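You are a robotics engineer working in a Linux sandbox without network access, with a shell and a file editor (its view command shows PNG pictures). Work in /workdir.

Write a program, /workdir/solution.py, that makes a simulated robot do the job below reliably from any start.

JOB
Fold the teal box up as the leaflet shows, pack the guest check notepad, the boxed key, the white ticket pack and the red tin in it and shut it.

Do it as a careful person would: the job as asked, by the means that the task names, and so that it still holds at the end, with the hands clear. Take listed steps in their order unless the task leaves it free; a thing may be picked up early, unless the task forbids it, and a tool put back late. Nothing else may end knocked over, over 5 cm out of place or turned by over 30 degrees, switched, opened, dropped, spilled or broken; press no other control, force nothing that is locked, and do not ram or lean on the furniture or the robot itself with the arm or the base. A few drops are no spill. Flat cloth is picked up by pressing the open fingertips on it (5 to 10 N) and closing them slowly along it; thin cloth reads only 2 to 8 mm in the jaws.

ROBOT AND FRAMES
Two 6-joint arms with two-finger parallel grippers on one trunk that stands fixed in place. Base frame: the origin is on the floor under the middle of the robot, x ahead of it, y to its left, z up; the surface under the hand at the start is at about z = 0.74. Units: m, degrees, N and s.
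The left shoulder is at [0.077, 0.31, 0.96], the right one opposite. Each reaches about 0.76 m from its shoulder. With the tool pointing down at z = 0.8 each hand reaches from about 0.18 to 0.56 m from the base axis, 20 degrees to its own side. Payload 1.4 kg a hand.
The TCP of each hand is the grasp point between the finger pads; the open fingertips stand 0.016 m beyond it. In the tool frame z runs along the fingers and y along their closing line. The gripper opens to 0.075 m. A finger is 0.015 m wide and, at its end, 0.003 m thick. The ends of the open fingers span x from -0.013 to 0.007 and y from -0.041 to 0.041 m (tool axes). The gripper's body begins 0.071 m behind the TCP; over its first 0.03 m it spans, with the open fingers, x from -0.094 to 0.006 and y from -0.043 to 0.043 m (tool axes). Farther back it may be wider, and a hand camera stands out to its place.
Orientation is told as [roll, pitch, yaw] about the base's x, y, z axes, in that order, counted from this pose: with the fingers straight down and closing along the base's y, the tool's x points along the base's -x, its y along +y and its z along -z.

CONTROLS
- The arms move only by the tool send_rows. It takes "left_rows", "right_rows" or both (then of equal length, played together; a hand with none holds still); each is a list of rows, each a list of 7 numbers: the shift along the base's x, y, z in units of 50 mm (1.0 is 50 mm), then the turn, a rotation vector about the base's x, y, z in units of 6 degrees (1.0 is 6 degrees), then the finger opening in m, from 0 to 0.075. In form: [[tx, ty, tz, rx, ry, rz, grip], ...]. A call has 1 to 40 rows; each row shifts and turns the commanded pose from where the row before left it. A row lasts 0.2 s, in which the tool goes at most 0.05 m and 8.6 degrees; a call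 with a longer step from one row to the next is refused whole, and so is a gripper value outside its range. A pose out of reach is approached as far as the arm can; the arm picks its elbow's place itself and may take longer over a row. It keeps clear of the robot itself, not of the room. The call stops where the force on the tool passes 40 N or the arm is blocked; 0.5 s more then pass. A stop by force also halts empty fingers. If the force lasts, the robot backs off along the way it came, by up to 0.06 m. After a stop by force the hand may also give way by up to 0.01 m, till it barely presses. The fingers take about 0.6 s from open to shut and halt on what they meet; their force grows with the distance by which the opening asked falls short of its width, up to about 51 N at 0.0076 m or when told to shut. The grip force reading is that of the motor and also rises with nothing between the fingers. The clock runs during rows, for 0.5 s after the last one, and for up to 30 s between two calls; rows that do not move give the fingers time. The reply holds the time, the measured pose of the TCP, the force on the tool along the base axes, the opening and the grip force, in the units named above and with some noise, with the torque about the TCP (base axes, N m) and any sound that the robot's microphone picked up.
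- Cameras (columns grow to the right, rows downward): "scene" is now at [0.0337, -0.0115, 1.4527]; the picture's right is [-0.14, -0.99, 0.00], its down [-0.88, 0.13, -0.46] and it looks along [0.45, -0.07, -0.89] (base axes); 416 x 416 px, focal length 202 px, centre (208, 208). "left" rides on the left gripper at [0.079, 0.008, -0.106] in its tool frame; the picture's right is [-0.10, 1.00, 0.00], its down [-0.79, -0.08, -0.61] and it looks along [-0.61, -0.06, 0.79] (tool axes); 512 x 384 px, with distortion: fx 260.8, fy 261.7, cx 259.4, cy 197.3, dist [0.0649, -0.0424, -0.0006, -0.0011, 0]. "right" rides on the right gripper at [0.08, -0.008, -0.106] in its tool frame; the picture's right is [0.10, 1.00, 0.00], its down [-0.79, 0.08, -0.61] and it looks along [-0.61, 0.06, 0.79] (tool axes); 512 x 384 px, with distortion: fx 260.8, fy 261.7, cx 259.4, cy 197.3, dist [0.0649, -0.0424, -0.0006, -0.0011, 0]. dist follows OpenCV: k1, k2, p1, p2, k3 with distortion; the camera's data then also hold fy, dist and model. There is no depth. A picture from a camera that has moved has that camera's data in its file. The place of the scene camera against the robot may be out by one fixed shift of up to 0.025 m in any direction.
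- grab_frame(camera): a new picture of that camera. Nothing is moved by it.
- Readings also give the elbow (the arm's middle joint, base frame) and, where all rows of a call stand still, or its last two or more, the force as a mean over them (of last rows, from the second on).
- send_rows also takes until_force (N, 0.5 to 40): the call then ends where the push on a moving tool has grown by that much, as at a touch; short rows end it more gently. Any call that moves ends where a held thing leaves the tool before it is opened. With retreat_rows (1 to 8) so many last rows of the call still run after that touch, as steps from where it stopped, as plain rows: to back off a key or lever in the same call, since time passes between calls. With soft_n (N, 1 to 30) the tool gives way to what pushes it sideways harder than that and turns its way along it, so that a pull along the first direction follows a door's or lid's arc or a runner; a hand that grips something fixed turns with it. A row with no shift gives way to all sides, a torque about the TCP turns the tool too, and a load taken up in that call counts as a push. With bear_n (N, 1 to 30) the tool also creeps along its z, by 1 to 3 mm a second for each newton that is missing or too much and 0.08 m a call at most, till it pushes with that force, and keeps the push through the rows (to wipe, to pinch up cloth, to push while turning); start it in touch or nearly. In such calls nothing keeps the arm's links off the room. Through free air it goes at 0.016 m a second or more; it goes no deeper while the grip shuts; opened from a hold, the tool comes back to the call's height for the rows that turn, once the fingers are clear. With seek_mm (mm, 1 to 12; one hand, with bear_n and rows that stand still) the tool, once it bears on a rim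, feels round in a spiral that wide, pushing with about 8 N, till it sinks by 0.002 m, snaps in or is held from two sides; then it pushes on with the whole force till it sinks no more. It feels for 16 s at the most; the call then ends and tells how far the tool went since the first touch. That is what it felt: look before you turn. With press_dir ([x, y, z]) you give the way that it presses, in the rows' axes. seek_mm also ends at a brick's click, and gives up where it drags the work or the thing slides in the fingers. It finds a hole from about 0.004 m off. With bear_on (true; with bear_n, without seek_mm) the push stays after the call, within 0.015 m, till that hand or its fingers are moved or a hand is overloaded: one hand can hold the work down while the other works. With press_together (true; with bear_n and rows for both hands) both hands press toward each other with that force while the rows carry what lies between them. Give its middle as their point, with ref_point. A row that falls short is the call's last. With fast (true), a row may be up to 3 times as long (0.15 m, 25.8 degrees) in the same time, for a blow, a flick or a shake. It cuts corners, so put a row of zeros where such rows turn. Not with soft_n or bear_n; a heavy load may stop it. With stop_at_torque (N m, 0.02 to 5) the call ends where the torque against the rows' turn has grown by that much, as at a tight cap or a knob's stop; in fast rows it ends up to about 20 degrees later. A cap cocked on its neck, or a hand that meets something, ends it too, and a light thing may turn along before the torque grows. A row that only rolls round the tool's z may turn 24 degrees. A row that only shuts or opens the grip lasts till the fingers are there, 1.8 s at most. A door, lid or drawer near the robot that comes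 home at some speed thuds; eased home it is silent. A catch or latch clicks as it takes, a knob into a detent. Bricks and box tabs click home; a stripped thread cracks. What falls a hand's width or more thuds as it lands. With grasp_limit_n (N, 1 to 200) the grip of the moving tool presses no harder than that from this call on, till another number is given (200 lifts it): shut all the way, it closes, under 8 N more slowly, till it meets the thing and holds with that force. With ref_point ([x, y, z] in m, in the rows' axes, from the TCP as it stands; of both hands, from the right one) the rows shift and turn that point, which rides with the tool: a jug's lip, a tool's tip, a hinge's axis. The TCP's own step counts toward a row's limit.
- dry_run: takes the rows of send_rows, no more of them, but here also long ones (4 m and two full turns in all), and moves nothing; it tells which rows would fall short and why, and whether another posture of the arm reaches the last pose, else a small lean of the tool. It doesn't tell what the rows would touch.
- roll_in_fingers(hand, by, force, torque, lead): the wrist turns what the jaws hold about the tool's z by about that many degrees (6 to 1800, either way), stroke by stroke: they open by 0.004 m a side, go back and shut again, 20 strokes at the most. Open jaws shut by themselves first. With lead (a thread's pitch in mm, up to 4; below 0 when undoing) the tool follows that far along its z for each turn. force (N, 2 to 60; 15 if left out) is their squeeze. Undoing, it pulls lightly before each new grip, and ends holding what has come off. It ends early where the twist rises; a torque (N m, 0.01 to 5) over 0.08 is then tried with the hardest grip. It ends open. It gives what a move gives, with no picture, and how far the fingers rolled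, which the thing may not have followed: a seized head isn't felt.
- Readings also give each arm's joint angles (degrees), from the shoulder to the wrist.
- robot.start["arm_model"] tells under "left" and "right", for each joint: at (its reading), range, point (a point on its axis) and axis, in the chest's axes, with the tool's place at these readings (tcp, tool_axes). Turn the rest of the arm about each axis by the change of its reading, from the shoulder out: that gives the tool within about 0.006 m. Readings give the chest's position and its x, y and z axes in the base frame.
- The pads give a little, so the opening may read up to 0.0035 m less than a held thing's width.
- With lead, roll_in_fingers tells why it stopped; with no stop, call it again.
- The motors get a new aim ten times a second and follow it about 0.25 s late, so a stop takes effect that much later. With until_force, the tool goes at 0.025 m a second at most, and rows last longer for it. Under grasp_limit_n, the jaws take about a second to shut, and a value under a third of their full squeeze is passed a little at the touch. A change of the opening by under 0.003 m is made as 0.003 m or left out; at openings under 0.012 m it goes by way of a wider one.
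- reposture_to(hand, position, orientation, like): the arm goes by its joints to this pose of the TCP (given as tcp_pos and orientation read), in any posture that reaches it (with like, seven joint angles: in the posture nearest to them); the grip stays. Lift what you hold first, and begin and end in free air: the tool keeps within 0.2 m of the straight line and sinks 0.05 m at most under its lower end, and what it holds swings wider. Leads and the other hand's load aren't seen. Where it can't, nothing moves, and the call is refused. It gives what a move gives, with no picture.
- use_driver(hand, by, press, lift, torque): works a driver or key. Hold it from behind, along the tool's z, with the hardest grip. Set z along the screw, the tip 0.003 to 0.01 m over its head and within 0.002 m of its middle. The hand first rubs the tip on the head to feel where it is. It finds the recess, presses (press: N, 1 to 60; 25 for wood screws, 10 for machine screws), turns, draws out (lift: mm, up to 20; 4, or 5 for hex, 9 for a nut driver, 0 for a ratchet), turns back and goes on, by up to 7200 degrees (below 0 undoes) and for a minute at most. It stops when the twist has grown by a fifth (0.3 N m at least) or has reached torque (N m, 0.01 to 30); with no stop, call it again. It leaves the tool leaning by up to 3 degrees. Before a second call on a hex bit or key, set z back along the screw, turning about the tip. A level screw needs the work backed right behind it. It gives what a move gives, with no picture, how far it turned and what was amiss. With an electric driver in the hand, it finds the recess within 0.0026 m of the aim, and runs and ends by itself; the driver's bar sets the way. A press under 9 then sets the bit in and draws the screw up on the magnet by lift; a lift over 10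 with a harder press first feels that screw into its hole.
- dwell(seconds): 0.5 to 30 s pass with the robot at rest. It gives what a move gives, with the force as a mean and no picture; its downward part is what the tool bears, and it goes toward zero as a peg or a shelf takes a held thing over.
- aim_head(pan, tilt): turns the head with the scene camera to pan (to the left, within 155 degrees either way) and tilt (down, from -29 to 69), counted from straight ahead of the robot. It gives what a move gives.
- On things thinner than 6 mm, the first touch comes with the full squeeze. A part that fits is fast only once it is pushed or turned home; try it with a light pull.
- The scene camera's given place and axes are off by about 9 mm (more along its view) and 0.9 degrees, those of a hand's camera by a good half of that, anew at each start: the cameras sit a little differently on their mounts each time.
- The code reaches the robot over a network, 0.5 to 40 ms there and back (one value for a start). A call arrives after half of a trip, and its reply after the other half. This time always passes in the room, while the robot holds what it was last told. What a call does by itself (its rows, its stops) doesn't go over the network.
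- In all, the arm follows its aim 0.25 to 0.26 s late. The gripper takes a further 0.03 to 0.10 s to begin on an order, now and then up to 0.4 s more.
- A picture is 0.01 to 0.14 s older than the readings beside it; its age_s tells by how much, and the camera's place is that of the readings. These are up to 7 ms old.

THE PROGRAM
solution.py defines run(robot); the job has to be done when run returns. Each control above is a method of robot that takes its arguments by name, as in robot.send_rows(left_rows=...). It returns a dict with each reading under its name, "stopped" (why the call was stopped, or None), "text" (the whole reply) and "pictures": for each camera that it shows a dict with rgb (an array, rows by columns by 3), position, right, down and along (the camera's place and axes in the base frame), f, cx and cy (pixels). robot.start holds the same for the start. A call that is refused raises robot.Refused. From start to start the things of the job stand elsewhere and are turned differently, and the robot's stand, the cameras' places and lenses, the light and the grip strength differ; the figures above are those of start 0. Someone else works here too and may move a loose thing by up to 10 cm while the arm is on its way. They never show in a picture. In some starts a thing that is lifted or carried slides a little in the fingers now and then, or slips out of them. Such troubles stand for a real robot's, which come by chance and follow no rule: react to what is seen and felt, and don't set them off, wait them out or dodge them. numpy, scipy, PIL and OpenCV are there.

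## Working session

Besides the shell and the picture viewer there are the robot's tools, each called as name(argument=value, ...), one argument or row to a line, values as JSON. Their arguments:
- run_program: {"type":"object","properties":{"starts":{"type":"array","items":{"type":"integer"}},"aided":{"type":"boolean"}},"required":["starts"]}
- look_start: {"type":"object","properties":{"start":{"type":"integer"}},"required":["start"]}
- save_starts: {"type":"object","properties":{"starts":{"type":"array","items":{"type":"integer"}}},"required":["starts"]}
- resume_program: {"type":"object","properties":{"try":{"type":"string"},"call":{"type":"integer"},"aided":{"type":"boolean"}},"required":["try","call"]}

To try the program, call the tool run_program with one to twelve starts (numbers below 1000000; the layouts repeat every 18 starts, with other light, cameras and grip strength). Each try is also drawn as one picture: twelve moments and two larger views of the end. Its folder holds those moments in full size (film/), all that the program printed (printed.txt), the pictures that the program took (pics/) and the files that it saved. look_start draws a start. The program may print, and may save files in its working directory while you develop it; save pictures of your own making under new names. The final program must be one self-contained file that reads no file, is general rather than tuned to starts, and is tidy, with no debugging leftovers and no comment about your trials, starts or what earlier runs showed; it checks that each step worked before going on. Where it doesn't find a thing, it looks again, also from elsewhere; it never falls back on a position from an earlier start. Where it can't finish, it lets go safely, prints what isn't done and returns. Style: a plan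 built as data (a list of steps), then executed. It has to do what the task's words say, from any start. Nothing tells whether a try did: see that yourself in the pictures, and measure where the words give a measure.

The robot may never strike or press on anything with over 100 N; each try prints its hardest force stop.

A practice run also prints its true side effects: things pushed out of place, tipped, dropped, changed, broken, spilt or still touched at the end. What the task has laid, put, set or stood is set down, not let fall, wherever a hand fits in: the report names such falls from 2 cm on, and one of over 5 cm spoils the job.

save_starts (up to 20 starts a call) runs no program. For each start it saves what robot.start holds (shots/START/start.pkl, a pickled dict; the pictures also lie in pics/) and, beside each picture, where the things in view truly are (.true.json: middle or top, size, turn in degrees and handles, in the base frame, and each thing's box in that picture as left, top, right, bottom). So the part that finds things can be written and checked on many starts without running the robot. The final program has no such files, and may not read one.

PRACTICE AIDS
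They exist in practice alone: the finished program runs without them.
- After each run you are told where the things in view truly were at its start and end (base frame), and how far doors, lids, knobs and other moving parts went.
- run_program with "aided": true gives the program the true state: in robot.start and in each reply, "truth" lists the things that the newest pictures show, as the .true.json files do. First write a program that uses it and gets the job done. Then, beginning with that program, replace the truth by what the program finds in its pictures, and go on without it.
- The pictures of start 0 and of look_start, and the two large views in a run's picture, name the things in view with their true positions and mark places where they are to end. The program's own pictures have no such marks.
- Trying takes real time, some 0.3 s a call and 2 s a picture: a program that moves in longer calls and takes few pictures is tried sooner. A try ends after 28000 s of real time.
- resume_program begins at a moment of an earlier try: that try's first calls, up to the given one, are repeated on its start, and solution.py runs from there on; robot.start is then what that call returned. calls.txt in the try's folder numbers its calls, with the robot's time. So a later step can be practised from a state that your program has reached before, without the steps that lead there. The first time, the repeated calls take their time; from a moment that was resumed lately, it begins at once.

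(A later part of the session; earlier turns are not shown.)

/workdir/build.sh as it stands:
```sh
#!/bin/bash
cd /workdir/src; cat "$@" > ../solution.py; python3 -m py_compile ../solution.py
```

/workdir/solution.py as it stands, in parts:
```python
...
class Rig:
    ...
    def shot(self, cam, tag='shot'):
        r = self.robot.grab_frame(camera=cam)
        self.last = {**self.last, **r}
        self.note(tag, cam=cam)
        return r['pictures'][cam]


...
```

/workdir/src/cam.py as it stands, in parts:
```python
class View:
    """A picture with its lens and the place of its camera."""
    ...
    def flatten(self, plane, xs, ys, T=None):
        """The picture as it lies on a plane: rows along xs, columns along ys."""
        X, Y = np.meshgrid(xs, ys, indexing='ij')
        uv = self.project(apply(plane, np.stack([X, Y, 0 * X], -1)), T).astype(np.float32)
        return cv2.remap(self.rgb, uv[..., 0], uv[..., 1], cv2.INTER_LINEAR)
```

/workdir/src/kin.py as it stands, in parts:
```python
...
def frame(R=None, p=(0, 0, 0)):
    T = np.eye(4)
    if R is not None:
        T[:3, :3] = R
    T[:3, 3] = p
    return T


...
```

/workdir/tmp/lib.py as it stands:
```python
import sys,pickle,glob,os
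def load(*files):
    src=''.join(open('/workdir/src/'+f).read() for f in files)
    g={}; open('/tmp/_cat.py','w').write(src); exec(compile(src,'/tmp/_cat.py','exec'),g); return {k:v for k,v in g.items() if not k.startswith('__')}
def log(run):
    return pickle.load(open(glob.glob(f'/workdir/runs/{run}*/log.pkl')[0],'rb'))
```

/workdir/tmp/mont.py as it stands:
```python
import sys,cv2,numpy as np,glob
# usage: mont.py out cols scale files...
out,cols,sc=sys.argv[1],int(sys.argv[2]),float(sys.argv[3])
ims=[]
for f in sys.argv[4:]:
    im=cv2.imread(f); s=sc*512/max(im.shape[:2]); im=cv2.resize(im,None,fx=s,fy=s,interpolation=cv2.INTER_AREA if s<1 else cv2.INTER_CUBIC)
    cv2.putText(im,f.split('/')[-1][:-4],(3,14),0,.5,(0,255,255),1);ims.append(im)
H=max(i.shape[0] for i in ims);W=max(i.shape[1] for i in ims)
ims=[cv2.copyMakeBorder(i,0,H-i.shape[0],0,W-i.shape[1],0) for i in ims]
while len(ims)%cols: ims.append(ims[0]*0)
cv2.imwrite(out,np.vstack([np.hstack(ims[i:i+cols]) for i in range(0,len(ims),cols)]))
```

resume_program(
  try="010_start15",
  call=102,
  aided=true,
)

```text
start 15: the program ran to its end; ended at 372 s after 79 calls; force stops 0; side effects: none; picture: runs/011_start15/film.png
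truly, at the start (base frame, m): teal box middle [0.387, -0.188, 0.741], turned -18.0 degrees; guest check notepad middle [0.439, 0.121, 0.75], turned -90.0 degrees; teal box inside top [0.387, -0.186, 0.742], turned -18.0 degrees; boxed key middle [0.315, 0.125, 0.748], turned 63.0 degrees; white ticket pack middle [0.612, 0.144, 0.748], turned 91.0 degrees; red tin middle [0.598, 0.233, 0.748], turned 119.0 degrees; teal box left back ear middle [0.297, -0.051, 0.741], turned to 0.0 degrees (shut 90.0, open 0.0); teal box left side middle [0.265, -0.147, 0.741], turned to 0.0 degrees (shut 90.0, open 0.0); teal box back wall middle [0.419, -0.09, 0.741], turned to -0.0 degrees (shut 90.0, open 0.0); teal box left lid wing middle [0.338, 0.044, 0.741], turned to 0.0 degrees (shut 90.0, open 0.0); teal box lid middle [0.449, 0.003, 0.741], turned to -0.0 degrees (shut 90.0, open 0.0); teal box left front ear middle [0.233, -0.244, 0.741], turned to 0.0 degrees (shut 90.0, open 0.0); teal box front wall middle [0.355, -0.285, 0.741], turned to -0.0 degrees (shut 90.0, open 0.0); teal box wall top middle [0.346, -0.313, 0.741], turned to -0.0 degrees (shut 90.0, open 0.0); teal box right back ear middle [0.54, -0.131, 0.741], turned to 0.0 degrees (shut 90.0, open 0.0); teal box right side middle [0.509, -0.228, 0.741], turned to -0.0 degrees (shut 90.0, open 0.0)
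truly, at the end (base frame, m): teal box middle [0.41, -0.167, 0.741], turned -23.0 degrees; guest check notepad middle [0.476, 0.142, 0.75], turned -95.0 degrees; teal box inside top [0.41, -0.166, 0.742], turned -23.0 degrees; boxed key middle [0.314, 0.126, 0.748], turned 63.0 degrees; white ticket pack middle [0.612, 0.144, 0.748], turned 91.0 degrees; red tin middle [0.598, 0.233, 0.748], turned 119.0 degrees; teal box right side middle [0.508, -0.208, 0.768], turned to 77.2 degrees (shut 90.0, open 0.0); teal box right front ear middle [0.469, -0.302, 0.767], turned to -1.0 degrees (shut 90.0, open 0.0); teal box right back ear middle [0.548, -0.115, 0.767], turned to -1.0 degrees (shut 90.0, open 0.0); teal box front wall middle [0.37, -0.261, 0.741], turned to 0.8 degrees (shut 90.0, open 0.0); teal box back wall middle [0.449, -0.073, 0.741], turned to 0.0 degrees (shut 90.0, open 0.0); teal box wall top middle [0.358, -0.288, 0.742], turned to 0.2 degrees (shut 90.0, open 0.0); teal box inner wall middle [0.347, -0.316, 0.742], turned to 0.1 degrees (shut 90.0, open 0.0); teal box right lid wing middle [0.598, -0.024, 0.741], turned to 0.1 degrees (shut 90.0, open 0.0); teal box left side middle [0.291, -0.117, 0.741], turned to 0.2 degrees (shut 90.0, open 0.0); teal box lid middle [0.487, 0.018, 0.741], turned to -0.0 degrees (shut 90.0, open 0.0)
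truly, parts that move: teal box left back ear turns from 90 (shut) to 0 (open) degrees: 0 at the start, 0 to 0 on the way, 0 at the end; teal box left side turns from 90 (shut) to 0 (open) degrees: 0 at the start, 0 to 0.2 on the way, 0.2 at the end; teal box back wall turns from 90 (shut) to 0 (open) degrees: -0 at the start, -2.2 to 0.3 on the way, 0 at the end; teal box left lid wing turns from 90 (shut) to 0 (open) degrees: 0 at the start, 0 to 0 on the way, 0 at the end; teal box lid turns from 90 (shut) to 0 (open) degrees: -0 at the start, -0.7 to 0.1 on the way, -0 at the end; teal box left front ear turns from 90 (shut) to 0 (open) degrees: 0 at the start, 0 to 0 on the way, 0 at the end; teal box front wall turns from 90 (shut) to 0 (open) degrees: -0 at the start, -0 to 1.3 on the way, 0.8 at the end; teal box wall top turns from 90 (shut) to 0 (open) degrees: -0 at the start, -0.1 to 0.2 on the way, 0.2 at the end
in [0.106  0.0047] side 110.2 [0.393, -0.175, 0.741] 0 [-0.1, 1.1, 4.4] 0.0011 [0.16, 0.0, 0.14]
open t 93.7 in [0.081  0.0032] side 58.3 [0.388, -0.176, 0.741] 0 [0.3, 0.5, 0.1] 0.0605 [0.02, 0.06, 0.0]
tilt 20 hold 10 t 97.3 in [0.1053 0.0042] side 110.0 [0.392, -0.176, 0.741] 0 [-1.7, -1.7, 4.4] 0.0011 [0.34, -0.08, 0.21]
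open t 111.2 in [0.0825 0.0032] side 63.5 [0.392, -0.175, 0.741] 0 [1.0, 1.1, 1.1] 0.0602 [0.0, 0.02, -0.01]
tilt 20 hold 30 t 114.7 in [0.1028 0.003 ] side 109.8 [0.393, -0.174, 0.741] 0 [-1.6, -1.2, 3.3] 0.0011 [0.22, 0.01, 0.09]
open t 149.7 in [0.0829 0.0033] side 63.5 [0.393, -0.173, 0.741] 0 [-0.2, 0.6, -0.5] 0.0599 [0.0, 0.02, 0.0]
tilt 30 hold 30 t 153.4 in [0.1069 0.0032] side 121.1 [0.4, -0.171, 0.741] 0 [0.2, -0.5, 4.3] 0.0011 [0.18, -0.06, 0.12]
open t 188.8 in [0.0807 0.0034] side 71.5 [0.398, -0.171, 0.741] 0 [-1.0, -0.1, 0.0] 0.0599 [0.05, 0.03, -0.01]
tilt 30 hold 60 t 192.5 in [0.1038 0.0024] side 119.2 [0.401, -0.169, 0.741] 0 [0.0, -0.7, 4.4] 0.0011 [0.27, 0.26, 0.02]
open t 259.4 in [0.0809 0.0055] side 71.5 [0.4, -0.17, 0.741] 0 [-1.9, 0.1, 0.6] 0.0599 [0.02, 0.02, -0.04]
tilt 0 t 262.6 in [0.1037 0.0045] side 90.4 [0.402, -0.169, 0.741] 0 [1.3, 0.0, 7.1] 0.0011 [0.09, -0.01, 0.04]
tilt 10 t 264.2 in [0.1034 0.0038] side 100.2 [0.402, -0.169, 0.741] 0 [-0.6, 0.4, 6.1] 0.0011 [0.25, -0.03, 0.05]
tilt 20 t 265.8 in [0.1058 0.0032] side 110.8 [0.405, -0.168, 0.741] 0 [-2.2, -0.3, 7.6] 0.0011 [0.29, -0.1, 0.16]
tilt 25 t 267.2 in [0.1066 0.0029] side 116.3 [0.407, -0.167, 0.741] 0 [-1.4, -0.4, 6.6] 0.0011 [0.27, -0.07, 0.16]
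tilt 30 t 268.6 in [0.1076 0.0027] side 121.3 [0.407, -0.167, 0.741] 0 [-1.2, 0.0, 5.9] 0.0011 [0.13, 0.04, 0.08]
tilt 35 t 269.9 in [0.1076 0.0026] side 126.3 [0.408, -0.167, 0.741] 0 [1.1, 0.1, 4.3] 0.0011 [-0.12, 0.29, -0.12]
tilt 40 t 271.3 in [0.1072 0.0024] side 130.2 [0.408, -0.167, 0.741] 0 [0.2, 0.8, 5.2] 0.0011 [-0.06, 0.52, -0.2]
tilt 45 t 272.7 in [0.1073 0.0024] side 134.7 [0.408, -0.167, 0.741] 0 [-1.4, -0.6, 5.5] 0.0011 [0.17, 0.45, -0.02]
tilt 50 t 274.1 in [0.1069 0.0024] side 138.3 [0.408, -0.167, 0.741] 0 [0.1, 0.1, 6.7] 0.0014 [0.13, 0.93, -0.29]
tilt 55 t 275.5 in [0.1067 0.0022] side 142.2 [0.408, -0.167, 0.741] 0 [-1.3, 0.4, 9.7] 0.0014 [0.68, 1.36, -0.19]
open t 279.9 in [0.0804 0.0074] side 77.2 [0.41, -0.167, 0.741] 0 [-5.0, -0.6, 0.8] 0.0602 [0.04, 0.01, -0.04]
later t 279.9 in [0.0724 0.0074] side 77.2 [0.41, -0.167, 0.741] 0 [-5.0, -0.6, 0.8] 0.0602 [0.04, 0.01, -0.04]
```

```bash
cd /workdir; d=$(ls -d runs/* | tail -1); head -12 $d/printed.txt | cut -c1-200
```

```text
start t 87.0 in [0.071 0.005] side 55.6 [0.387, -0.178, 0.741] 0 [-2.5, -0.1, 1.0] 0.07 [0.02, -0.03, -0.01]
tilt 20 hold 0 t 90.4 in [0.106  0.0047] side 110.2 [0.393, -0.175, 0.741] 0 [-0.1, 1.1, 4.4] 0.0011 [0.16, 0.0, 0.14]
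open t 93.7 in [0.081  0.0032] side 58.3 [0.388, -0.176, 0.741] 0 [0.3, 0.5, 0.1] 0.0605 [0.02, 0.06, 0.0]
tilt 20 hold 10 t 97.3 in [0.1053 0.0042] side 110.0 [0.392, -0.176, 0.741] 0 [-1.7, -1.7, 4.4] 0.0011 [0.34, -0.08, 0.21]
open t 111.2 in [0.0825 0.0032] side 63.5 [0.392, -0.175, 0.741] 0 [1.0, 1.1, 1.1] 0.0602 [0.0, 0.02, -0.01]
tilt 20 hold 30 t 114.7 in [0.1028 0.003 ] side 109.8 [0.393, -0.174, 0.741] 0 [-1.6, -1.2, 3.3] 0.0011 [0.22, 0.01, 0.09]
open t 149.7 in [0.0829 0.0033] side 63.5 [0.393, -0.173, 0.741] 0 [-0.2, 0.6, -0.5] 0.0599 [0.0, 0.02, 0.0]
tilt 30 hold 30 t 153.4 in [0.1069 0.0032] side 121.1 [0.4, -0.171, 0.741] 0 [0.2, -0.5, 4.3] 0.0011 [0.18, -0.06, 0.12]
open t 188.8 in [0.0807 0.0034] side 71.5 [0.398, -0.171, 0.741] 0 [-1.0, -0.1, 0.0] 0.0599 [0.05, 0.03, -0.01]
tilt 30 hold 60 t 192.5 in [0.1038 0.0024] side 119.2 [0.401, -0.169, 0.741] 0 [0.0, -0.7, 4.4] 0.0011 [0.27, 0.26, 0.02]
open t 259.4 in [0.0809 0.0055] side 71.5 [0.4, -0.17, 0.741] 0 [-1.9, 0.1, 0.6] 0.0599 [0.02, 0.02, -0.04]
tilt 0 t 262.6 in [0.1037 0.0045] side 90.4 [0.402, -0.169, 0.741] 0 [1.3, 0.0, 7.1] 0.0011 [0.09, -0.01, 0.04]
```

```bash
cd /workdir
cd tmp; cat > maps.py <<'E'
from lib import *
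globals().update(load('kin.py','cam.py'))
ims=[]
for i in range(18):
    d=pickle.load(open(f'/workdir/shots/{i}/start.pkl','rb'));v=View(d['pictures']['scene'])
    im=v.flatten(frame(None,[0,0,.74]),np.arange(.85,.05,-.0035),np.arange(.45,-.75,-.0035))
    for s in(1,-1): cv2.circle(im,(int((.45-.3*s)/.0035),int(.79/.0035)),int(.55/.0035),(255,0,0) if s>0 else (0,0,255),1)
    cv2.putText(im,str(i),(3,15),0,.6,(255,255,0),2);ims.append(im)
ims+=[ims[0]*0]*2
cv2.imwrite('a.png',np.vstack([np.hstack(ims[i:i+4]) for i in range(0,20,4)])[...,::-1])
E
python3 maps.py
```

```text
(no output)
```

View /workdir/tmp/a.png

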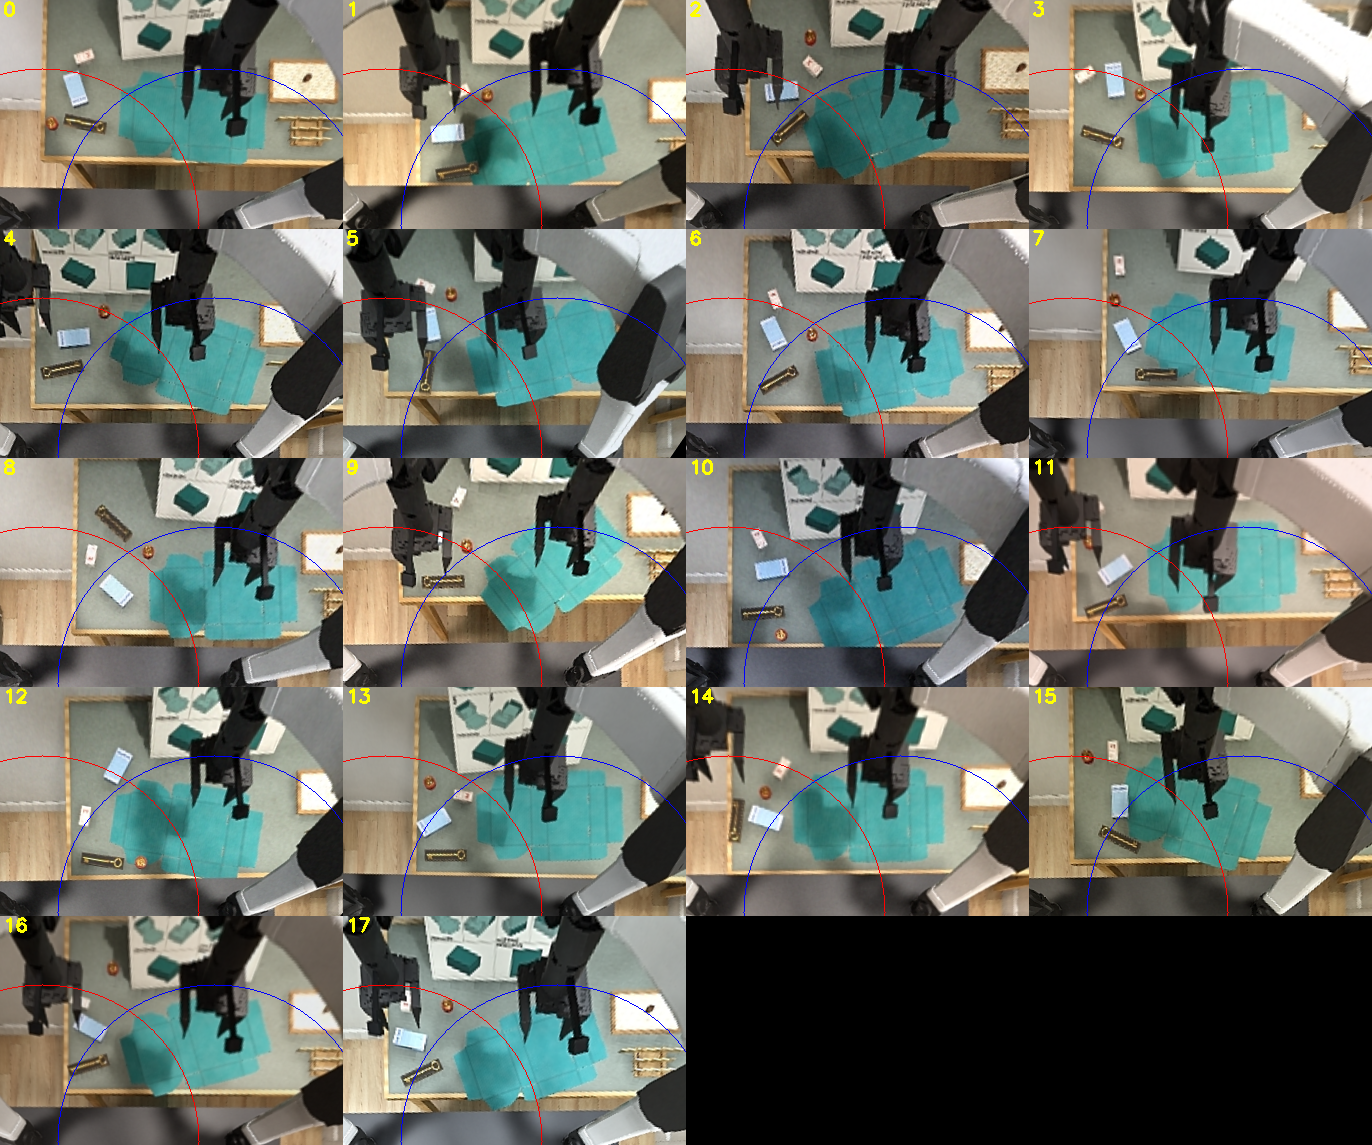

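```bash
cd /workdir; ls -la . src tmp runs; cat build.sh
```

```text
.:
total 56
drwxr-xr-x  9 agent agent 4096 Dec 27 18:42 .
drwxr-xr-x 22 root  root  4096 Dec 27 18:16 ..
drwxr-xr-x  2 agent agent 4096 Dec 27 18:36 __pycache__
-rwxr-xr-x  1 agent agent   93 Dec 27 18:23 build.sh
drwxr-xr-x  2 agent agent 4096 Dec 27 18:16 pics
drwxr-xr-x 12 agent agent 4096 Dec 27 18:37 runs
drwxr-xr-x 20 agent agent 4096 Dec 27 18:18 shots
-rw-r--r--  1 agent agent 9268 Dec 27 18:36 solution.py
drwxr-xr-x  2 agent agent 4096 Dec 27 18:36 src
drwxr-xr-x  3 agent agent 4096 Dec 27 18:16 start0
drwxr-xr-x  2 agent agent 4096 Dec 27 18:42 tmp

runs:
total 48
drwxr-xr-x 12 agent agent 4096 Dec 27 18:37 .
drwxr-xr-x  9 agent agent 4096 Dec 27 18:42 ..
drwxr-xr-x  3 agent agent 4096 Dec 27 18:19 002_start1
drwxr-xr-x  4 agent agent 4096 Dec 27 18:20 003_start0
drwxr-xr-x  4 agent agent 4096 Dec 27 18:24 004_start15
drwxr-xr-x  4 agent agent 4096 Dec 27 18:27 005_start15
drwxr-xr-x  4 agent agent 4096 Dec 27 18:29 006_start15
drwxr-xr-x  4 agent agent 4096 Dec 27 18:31 007_start15
drwxr-xr-x  4 agent agent 4096 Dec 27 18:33 008_start15
drwxr-xr-x  4 agent agent 4096 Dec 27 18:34 009_start15
drwxr-xr-x  4 agent agent 4096 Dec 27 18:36 010_start15
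drwxr-xr-x  4 agent agent 4096 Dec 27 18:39 011_start15

src:
total 52
drwxr-xr-x 2 agent agent 4096 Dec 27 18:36 .
drwxr-xr-x 9 agent agent 4096 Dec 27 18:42 ..
-rw-r--r-- 1 agent agent 2073 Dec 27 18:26 box.py
-rw-r--r-- 1 agent agent 1980 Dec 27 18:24 cam.py
-rw-r--r-- 1 agent agent 4202 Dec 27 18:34 dev.py
-rw-r--r-- 1 agent agent 1372 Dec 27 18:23 e1.py
-rw-r--r-- 1 agent agent 1680 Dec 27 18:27 e2.py
-rw-r--r-- 1 agent agent 1971 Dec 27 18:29 e3.py
-rw-r--r-- 1 agent agent 1678 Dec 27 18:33 e4.py
-rw-r--r-- 1 agent agent 2320 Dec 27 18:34 e5.py
-rw-r--r-- 1 agent agent 1816 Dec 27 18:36 e6.py
-rw-r--r-- 1 agent agent 3250 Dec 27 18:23 kin.py

tmp:
total 7572
drwxr-xr-x 2 agent agent    4096 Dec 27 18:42 .
drwxr-xr-x 9 agent agent    4096 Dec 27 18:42 ..
-rw-r--r-- 1 agent agent 2332704 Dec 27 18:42 a.png
-rw-r--r-- 1 agent agent    2417 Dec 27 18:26 errfit.py
-rw-r--r-- 1 agent agent    1500 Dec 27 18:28 fing.py
-rw-r--r-- 1 agent agent   13082 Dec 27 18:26 fit004.pkl
-rw-r--r-- 1 agent agent    3654 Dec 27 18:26 flatfit.py
-rw-r--r-- 1 agent agent    1239 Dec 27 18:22 kin0.py
-rw-r--r-- 1 agent agent     353 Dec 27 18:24 lib.py
-rw-r--r-- 1 agent agent 2683075 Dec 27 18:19 m0.png
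-rw-r--r-- 1 agent agent 2661252 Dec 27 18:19 m1.png
-rw-r--r-- 1 agent agent     571 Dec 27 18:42 maps.py
-rw-r--r-- 1 agent agent     650 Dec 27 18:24 mont.py
-rw-r--r-- 1 agent agent     532 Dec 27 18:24 o1.py
-rw-r--r-- 1 agent agent    3037 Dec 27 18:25 o2.py
-rw-r--r-- 1 agent agent     689 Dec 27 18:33 stiff.py
-rw-r--r-- 1 agent agent    1240 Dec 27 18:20 tab.py
#!/bin/bash
cd /workdir/src; cat "$@" > ../solution.py; python3 -m py_compile ../solution.py
```

```bash
cd /workdir; cat src/kin.py src/cam.py src/box.py src/dev.py
```

```text
import numpy as np
import cv2
from scipy.spatial.transform import Rotation as Rot

HANDS = ('left', 'right')
SIDE = {'left': 1.0, 'right': -1.0}
DOWN = np.diag([-1.0, 1.0, -1.0])
EX, EY, EZ = np.eye(3)


def unit(v):
    v = np.asarray(v, float)
    return v / np.linalg.norm(v)


def rot(axis, deg):
    return Rot.from_rotvec(unit(axis) * np.radians(deg)).as_matrix()


def frame(R=None, p=(0, 0, 0)):
    T = np.eye(4)
    if R is not None:
        T[:3, :3] = R
    T[:3, 3] = p
    return T


def inv(T):
    return frame(T[:3, :3].T, -T[:3, :3].T @ T[:3, 3])


def apply(T, pts):
    return np.asarray(pts, float) @ T[:3, :3].T + T[:3, 3]


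def about(axis, point, deg):
    R = rot(axis, deg)
    return frame(R, np.asarray(point) - R @ point)


def shifted(T, d):
    return frame(T[:3, :3], T[:3, 3] + d)


def turn_between(A, B):
    return np.degrees(Rot.from_matrix(B[:3, :3] @ A[:3, :3].T).as_rotvec())


def blend(A, B, s):
    R = Rot.from_rotvec(np.radians(turn_between(A, B)) * s).as_matrix() @ A[:3, :3]
    return frame(R, A[:3, 3] + s * (B[:3, 3] - A[:3, 3]))


def axes(z, x):
    """Tool axes with the fingers along z and the camera side toward x."""
    z = unit(z)
    x = unit(np.asarray(x, float) - z * np.dot(x, z))
    return np.column_stack([x, np.cross(z, x), z])


# Arm geometry with the joints, counted from the elbow-square posture, at zero.
UPPER, FORE, WRIST, TCP_FROM_WRIST = 0.264, np.array([0.245, 0.06]), 0.074, np.array([0.044, 0, 0.1663])
Q_ZERO = np.array([0, 0, 90, 90, 90, 0.0])
Q_RANGE = np.array([[-148, 173], [-88, 118], [2, 175], [-88, 88], [2, 178], [-118, 118.0]])


def joint_lines(hand):
    s = SIDE[hand]
    points = np.array([[.06, .3 * s, .92], [.08, .3 * s, .96], [.08, .3 * s, 1.224],
                       [.325, .3 * s, 1.284], [.325, .3 * s, 1.21], [.325, .3 * s, 1.21]])
    return points, np.array([-s * EZ, EY, EY, EY, s * EX, s * EZ])


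def link_frames(hand, q):
    T, out = np.eye(4), []
    for p, a, d in zip(*joint_lines(hand), np.asarray(q) - Q_ZERO):
        T = T @ about(a, p, d)
        out.append(T)
    return out


def forward(hand, q):
    return link_frames(hand, q)[-1] @ frame(DOWN, [.281, .3 * SIDE[hand], 1.0437])


def inverse(hand, T):
    """Joint angles for a tool pose and their least distance from a limit, in degrees."""
    s = SIDE[hand]
    w = T[:3, 3] - T[:3, :3] @ TCP_FROM_WRIST - [.06, .3 * s, .96]
    pan = np.arctan2(w[1], w[0])
    M = rot(EZ, -np.degrees(pan)) @ T[:3, :3] @ DOWN
    pitch, roll, spin = np.arctan2(M[0, 2], M[2, 2]), -np.arcsin(np.clip(M[1, 2], -1, 1)), np.arctan2(M[1, 0], M[1, 1])
    r = np.hypot(w[0], w[1]) - 0.02 + WRIST * np.sin(pitch)
    z = w[2] + WRIST * np.cos(pitch)
    d, fore = np.hypot(r, z), np.hypot(*FORE)
    over = max(d - (UPPER + fore), 0)
    c1 = np.clip((UPPER ** 2 + d * d - fore ** 2) / (2 * UPPER * d), -1, 1)
    c2 = np.clip((d * d - UPPER ** 2 - fore ** 2) / (2 * UPPER * fore), -1, 1)
    a2 = np.arctan2(r, z) - np.arccos(c1)
    a3 = np.arccos(c2) - np.arctan2(*FORE)
    q = np.degrees([-s * pan, a2, a3, pitch - a2 - a3, s * roll, s * spin]) + Q_ZERO
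    margin = min((q - Q_RANGE[:, 0]).min(), (Q_RANGE[:, 1] - q).min(), np.degrees(np.arccos(c2)) - 10)
    return q, margin - 1000 * over


class View:
    """A picture with its lens and the place of its camera."""

    def __init__(self, pic):
        self.rgb = np.ascontiguousarray(pic['rgb'])
        self.f = np.array([pic['f'], pic.get('fy') or pic['f']], float)
        self.c = np.array([pic['cx'], pic['cy']], float)
        self.dist = np.zeros(5) if pic.get('dist') is None else np.array(pic['dist'], float)
        R = np.column_stack([pic['right'], pic['down'], pic['along']])
        self.T = frame(Rot.from_matrix(R).as_matrix(), pic['position'])

    def pixels(self, P):
        """Pixels of points given in the camera's own axes."""
        z = np.maximum(P[..., 2], 1e-3)
        x, y = np.clip(P[..., 0] / z, -1.6, 1.6), np.clip(P[..., 1] / z, -1.6, 1.6)
        k1, k2, p1, p2, k3 = self.dist
        r2 = np.minimum(x * x + y * y, 2.0)
        g = 1 + r2 * (k1 + r2 * (k2 + r2 * k3))
        u = np.stack([x * g + 2 * p1 * x * y + p2 * (r2 + 2 * x * x), y * g + p1 * (r2 + 2 * y * y) + 2 * p2 * x * y], -1)
        return np.where(P[..., 2:] > 1e-3, u * self.f + self.c - 0.5, -1e4)

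    def project(self, pts, T=None):
        return self.pixels(apply(inv(self.T if T is None else T), pts))

    def rays(self, uv):
        K = np.array([[self.f[0], 0, self.c[0] - .5], [0, self.f[1], self.c[1] - .5], [0, 0, 1]])
        xy = cv2.undistortPoints(np.asarray(uv, float).reshape(-1, 1, 2), K, self.dist).reshape(-1, 2)
        return np.column_stack([xy, np.ones(len(xy))])

    def on_plane(self, uv, z, T=None):
        T = self.T if T is None else T
        d = self.rays(uv) @ T[:3, :3].T
        return T[:3, 3] + d * ((z - T[2, 3]) / d[:, 2:])

    def flatten(self, plane, xs, ys, T=None):
        """The picture as it lies on a plane: rows along xs, columns along ys."""
        X, Y = np.meshgrid(xs, ys, indexing='ij')
        uv = self.project(apply(plane, np.stack([X, Y, 0 * X], -1)), T).astype(np.float32)
        return cv2.remap(self.rgb, uv[..., 0], uv[..., 1], cv2.INTER_LINEAR)


# The box, in its own frame: origin under the middle of the floor panel, y toward the lid, z up.
CARD = 0.002
HX, HY, WALL = 0.101, 0.0745, 0.055
EAR_Y, EAR_END = 0.0722, 0.1313
LID_Y, LID_END, LID_X = 0.1297, 0.2716, 0.0973
TOP_Y, INNER_Y, INNER_END = -0.1296, -0.134, -0.1873
WING_X, FLAP_END = 0.1455, 0.3195


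def _panels():
    """name: (parent, point on the crease, axis of the crease, outline as it lies flat)."""
    def strip(x0, y0, x1, y1):
        return [(-x0, y0), (x0, y0), (x1, y1), (-x1, y1)]
    P = {'floor': (None, None, None, strip(HX, -HY, HX, HY)),
         'front': ('floor', (0, -HY), -EX, strip(HX, -HY, HX, TOP_Y)),
         'top': ('front', (0, TOP_Y), -EX, strip(.099, TOP_Y, .099, INNER_Y)),
         'inner': ('top', (0, INNER_Y), -EX, strip(.0985, INNER_Y, .0955, INNER_END)),
         'back': ('floor', (0, HY), EX, strip(HX, HY, HX, LID_Y)),
         'lid': ('back', (0, LID_Y), EX, strip(LID_X, LID_Y, LID_X, LID_END)),
         'flap': ('lid', (0, LID_END), EX, strip(.094, LID_END, .081, FLAP_END))}
    wing = [(LID_X, .1335), (.1135, .1405), (.126, .1535), (.137, .170), (WING_X, .189), (WING_X, .2487), (LID_X, .2675)]
    ear = [(.1035, EAR_Y), (.1545, EAR_Y), (.1545, .113), (.144, EAR_END), (.1035, EAR_END)]
    for s, n in ((-1, '-'), (1, '+')):
        P['side' + n] = ('floor', (s * HX, 0), -s * EY, [(s * HX, -EAR_Y), (s * .156, -EAR_Y), (s * .156, EAR_Y), (s * HX, EAR_Y)])
        P['wing' + n] = ('lid', (s * LID_X, 0), -s * EY, [(s * x, y) for x, y in wing])
        for t, e in ((-1, 'front ear'), (1, 'back ear')):
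            P[e + n] = ('side' + n, (0, t * EAR_Y), t * EX, [(s * x, t * y) for x, y in ear])
    return P


PANELS = _panels()
FLAT = {name: 0.0 for name in PANELS if name != 'floor'}


def panel_frames(angles):
    """For each panel, the motion that takes it from lying flat to where it is folded."""
    F = {'floor': np.eye(4)}
    for name, (parent, point, axis, _) in PANELS.items():
        if parent:
            F[name] = F[parent] @ about(axis, [*point, CARD / 2], angles[name])
    return F


import pickle, time
LOG = []
OFF = {'left': [-0.48,0.11,1.12,-2.45,-1.74,0.58], 'right': [1.27,-0.79,0.71,-2.69,1.82,-3.63]}


class Rig:
    def __init__(self, robot):
        self.robot = robot
        self.last = robot.start
        self.off = {h: np.array(OFF[h]) for h in HANDS}
        self.cmd = {h: self.pose(h) for h in HANDS}
        self.grip = {h: float(np.clip(self.last[h + '_finger_gap'], 0, .075)) for h in HANDS}
        self.note('start')

    def note(self, tag, **kw):
        r = {k: v for k, v in self.last.items()}
        r.update(kw, tag=tag, cmd={h: self.cmd[h].copy() for h in HANDS})
        LOG.append(r)

    def joints(self, h):
        return np.array(self.last[h + '_joint angles'])[[0, 1, 3, 4, 5, 6]]

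    def real(self, h, T):
        return forward(h, inverse(h, T)[0] + self.off[h])

    def motor(self, h, T):
        return forward(h, inverse(h, T)[0] - self.off[h])

    def pose(self, h):
        return self.real(h, self.read(h))

    def read(self, h):
        R = Rot.from_euler('xyz', self.last[h + '_orientation'], degrees=True).as_matrix() @ DOWN
        return frame(R, self.last[h + '_tcp_pos'])

    def move(self, step=0.04, turn=7.0, grip=None, rest=0, tag='move', **kw):
        paths = {h: kw.pop(h) for h in HANDS if h in kw}
        paths = {h: [self.cmd[h]] + (list(p) if isinstance(p, list) else [p]) for h, p in paths.items()}
        self.grip.update(grip or {})
        for h in (grip or {}):
            paths.setdefault(h, [self.cmd[h]] * 2)
        n = max(len(p) for p in paths.values())
        paths = {h: p + [p[-1]] * (n - len(p)) for h, p in paths.items()}
        rows = {h: [] for h in paths}
        for i in range(n - 1):
            m = max(max(np.linalg.norm(p[i + 1][:3, 3] - p[i][:3, 3]) / step,
                        np.linalg.norm(turn_between(p[i], p[i + 1])) / turn) for p in paths.values())
            m = max(int(np.ceil(m - 1e-6)), 1)
            for h, p in paths.items():
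                M = [self.motor(h, blend(p[i], p[i + 1], j / m)) for j in range(m + 1)]
                rows[h] += [[*((b[:3, 3] - a[:3, 3]) / .05), *(turn_between(a, b) / 6), self.grip[h]] for a, b in zip(M, M[1:])]
                q, mg = inverse(h, p[i + 1])
                if mg < 0:
                    print('UNREACHABLE', tag, h, i, q.round(), round(mg, 1))
        for h in rows:
            rows[h] += [[0, 0, 0, 0, 0, 0, self.grip[h]]] * rest
        total = len(next(iter(rows.values())))
        for k in range(0, total, 40):
            self.last = self.robot.send_rows(**{h + '_rows': [[float(x) for x in r] for r in v[k:k + 40]] for h, v in rows.items()}, **kw)
            odd = [l for l in self.last['text'].split('\n') if not l.startswith(('left_', 'right_', 'chest', 'head', 'clock', 'left joints', 'right joints'))]
            if odd:
                print(tag, [o[:120] for o in odd])
            if self.last['stopped'] or 'out of reach' in self.last['text']:
                for h in paths:
                    self.cmd[h] = self.pose(h)
                break
        else:
            for h, p in paths.items():
                self.cmd[h] = p[-1]
        self.note(tag)
        return self.last

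    def shot(self, cam, tag='shot'):
        r = self.robot.grab_frame(camera=cam)
        self.last = {**self.last, **r}
        self.note(tag, cam=cam)
        return r['pictures'][cam]


def run(robot):
    rig = Rig(robot)
    try:
        main(rig)
    finally:
        pickle.dump(LOG, open('log.pkl', 'wb'))


def truth(rig):
    T = {}
    for r in LOG:
        for t in r.get('truth') or []:
            T[t['name']] = t
    return T


def true_box(rig):
    b = truth(rig)['teal box']
    return frame(rot(EZ, b['yaw']), [*b['centre'][:2], 0.74])


def tell(rig, tag, *names, cam='scene'):
    rig.shot(cam, tag=tag)
    T = {t['name']: t for t in rig.last['truth']}
    b = T.get('teal box', {})
    print(tag, b.get('centre'), b.get('yaw'), b.get('tilt'), {n: T.get('teal box ' + n, {}).get('now') for n in names},
          *[(h[0], rig.last[h + '_contact_force'], rig.last[h + '_finger_gap']) for h in HANDS])


def tip(R, p, at=(0, 0, .016)):
    return frame(R, np.asarray(p) - R @ np.asarray(at))
```

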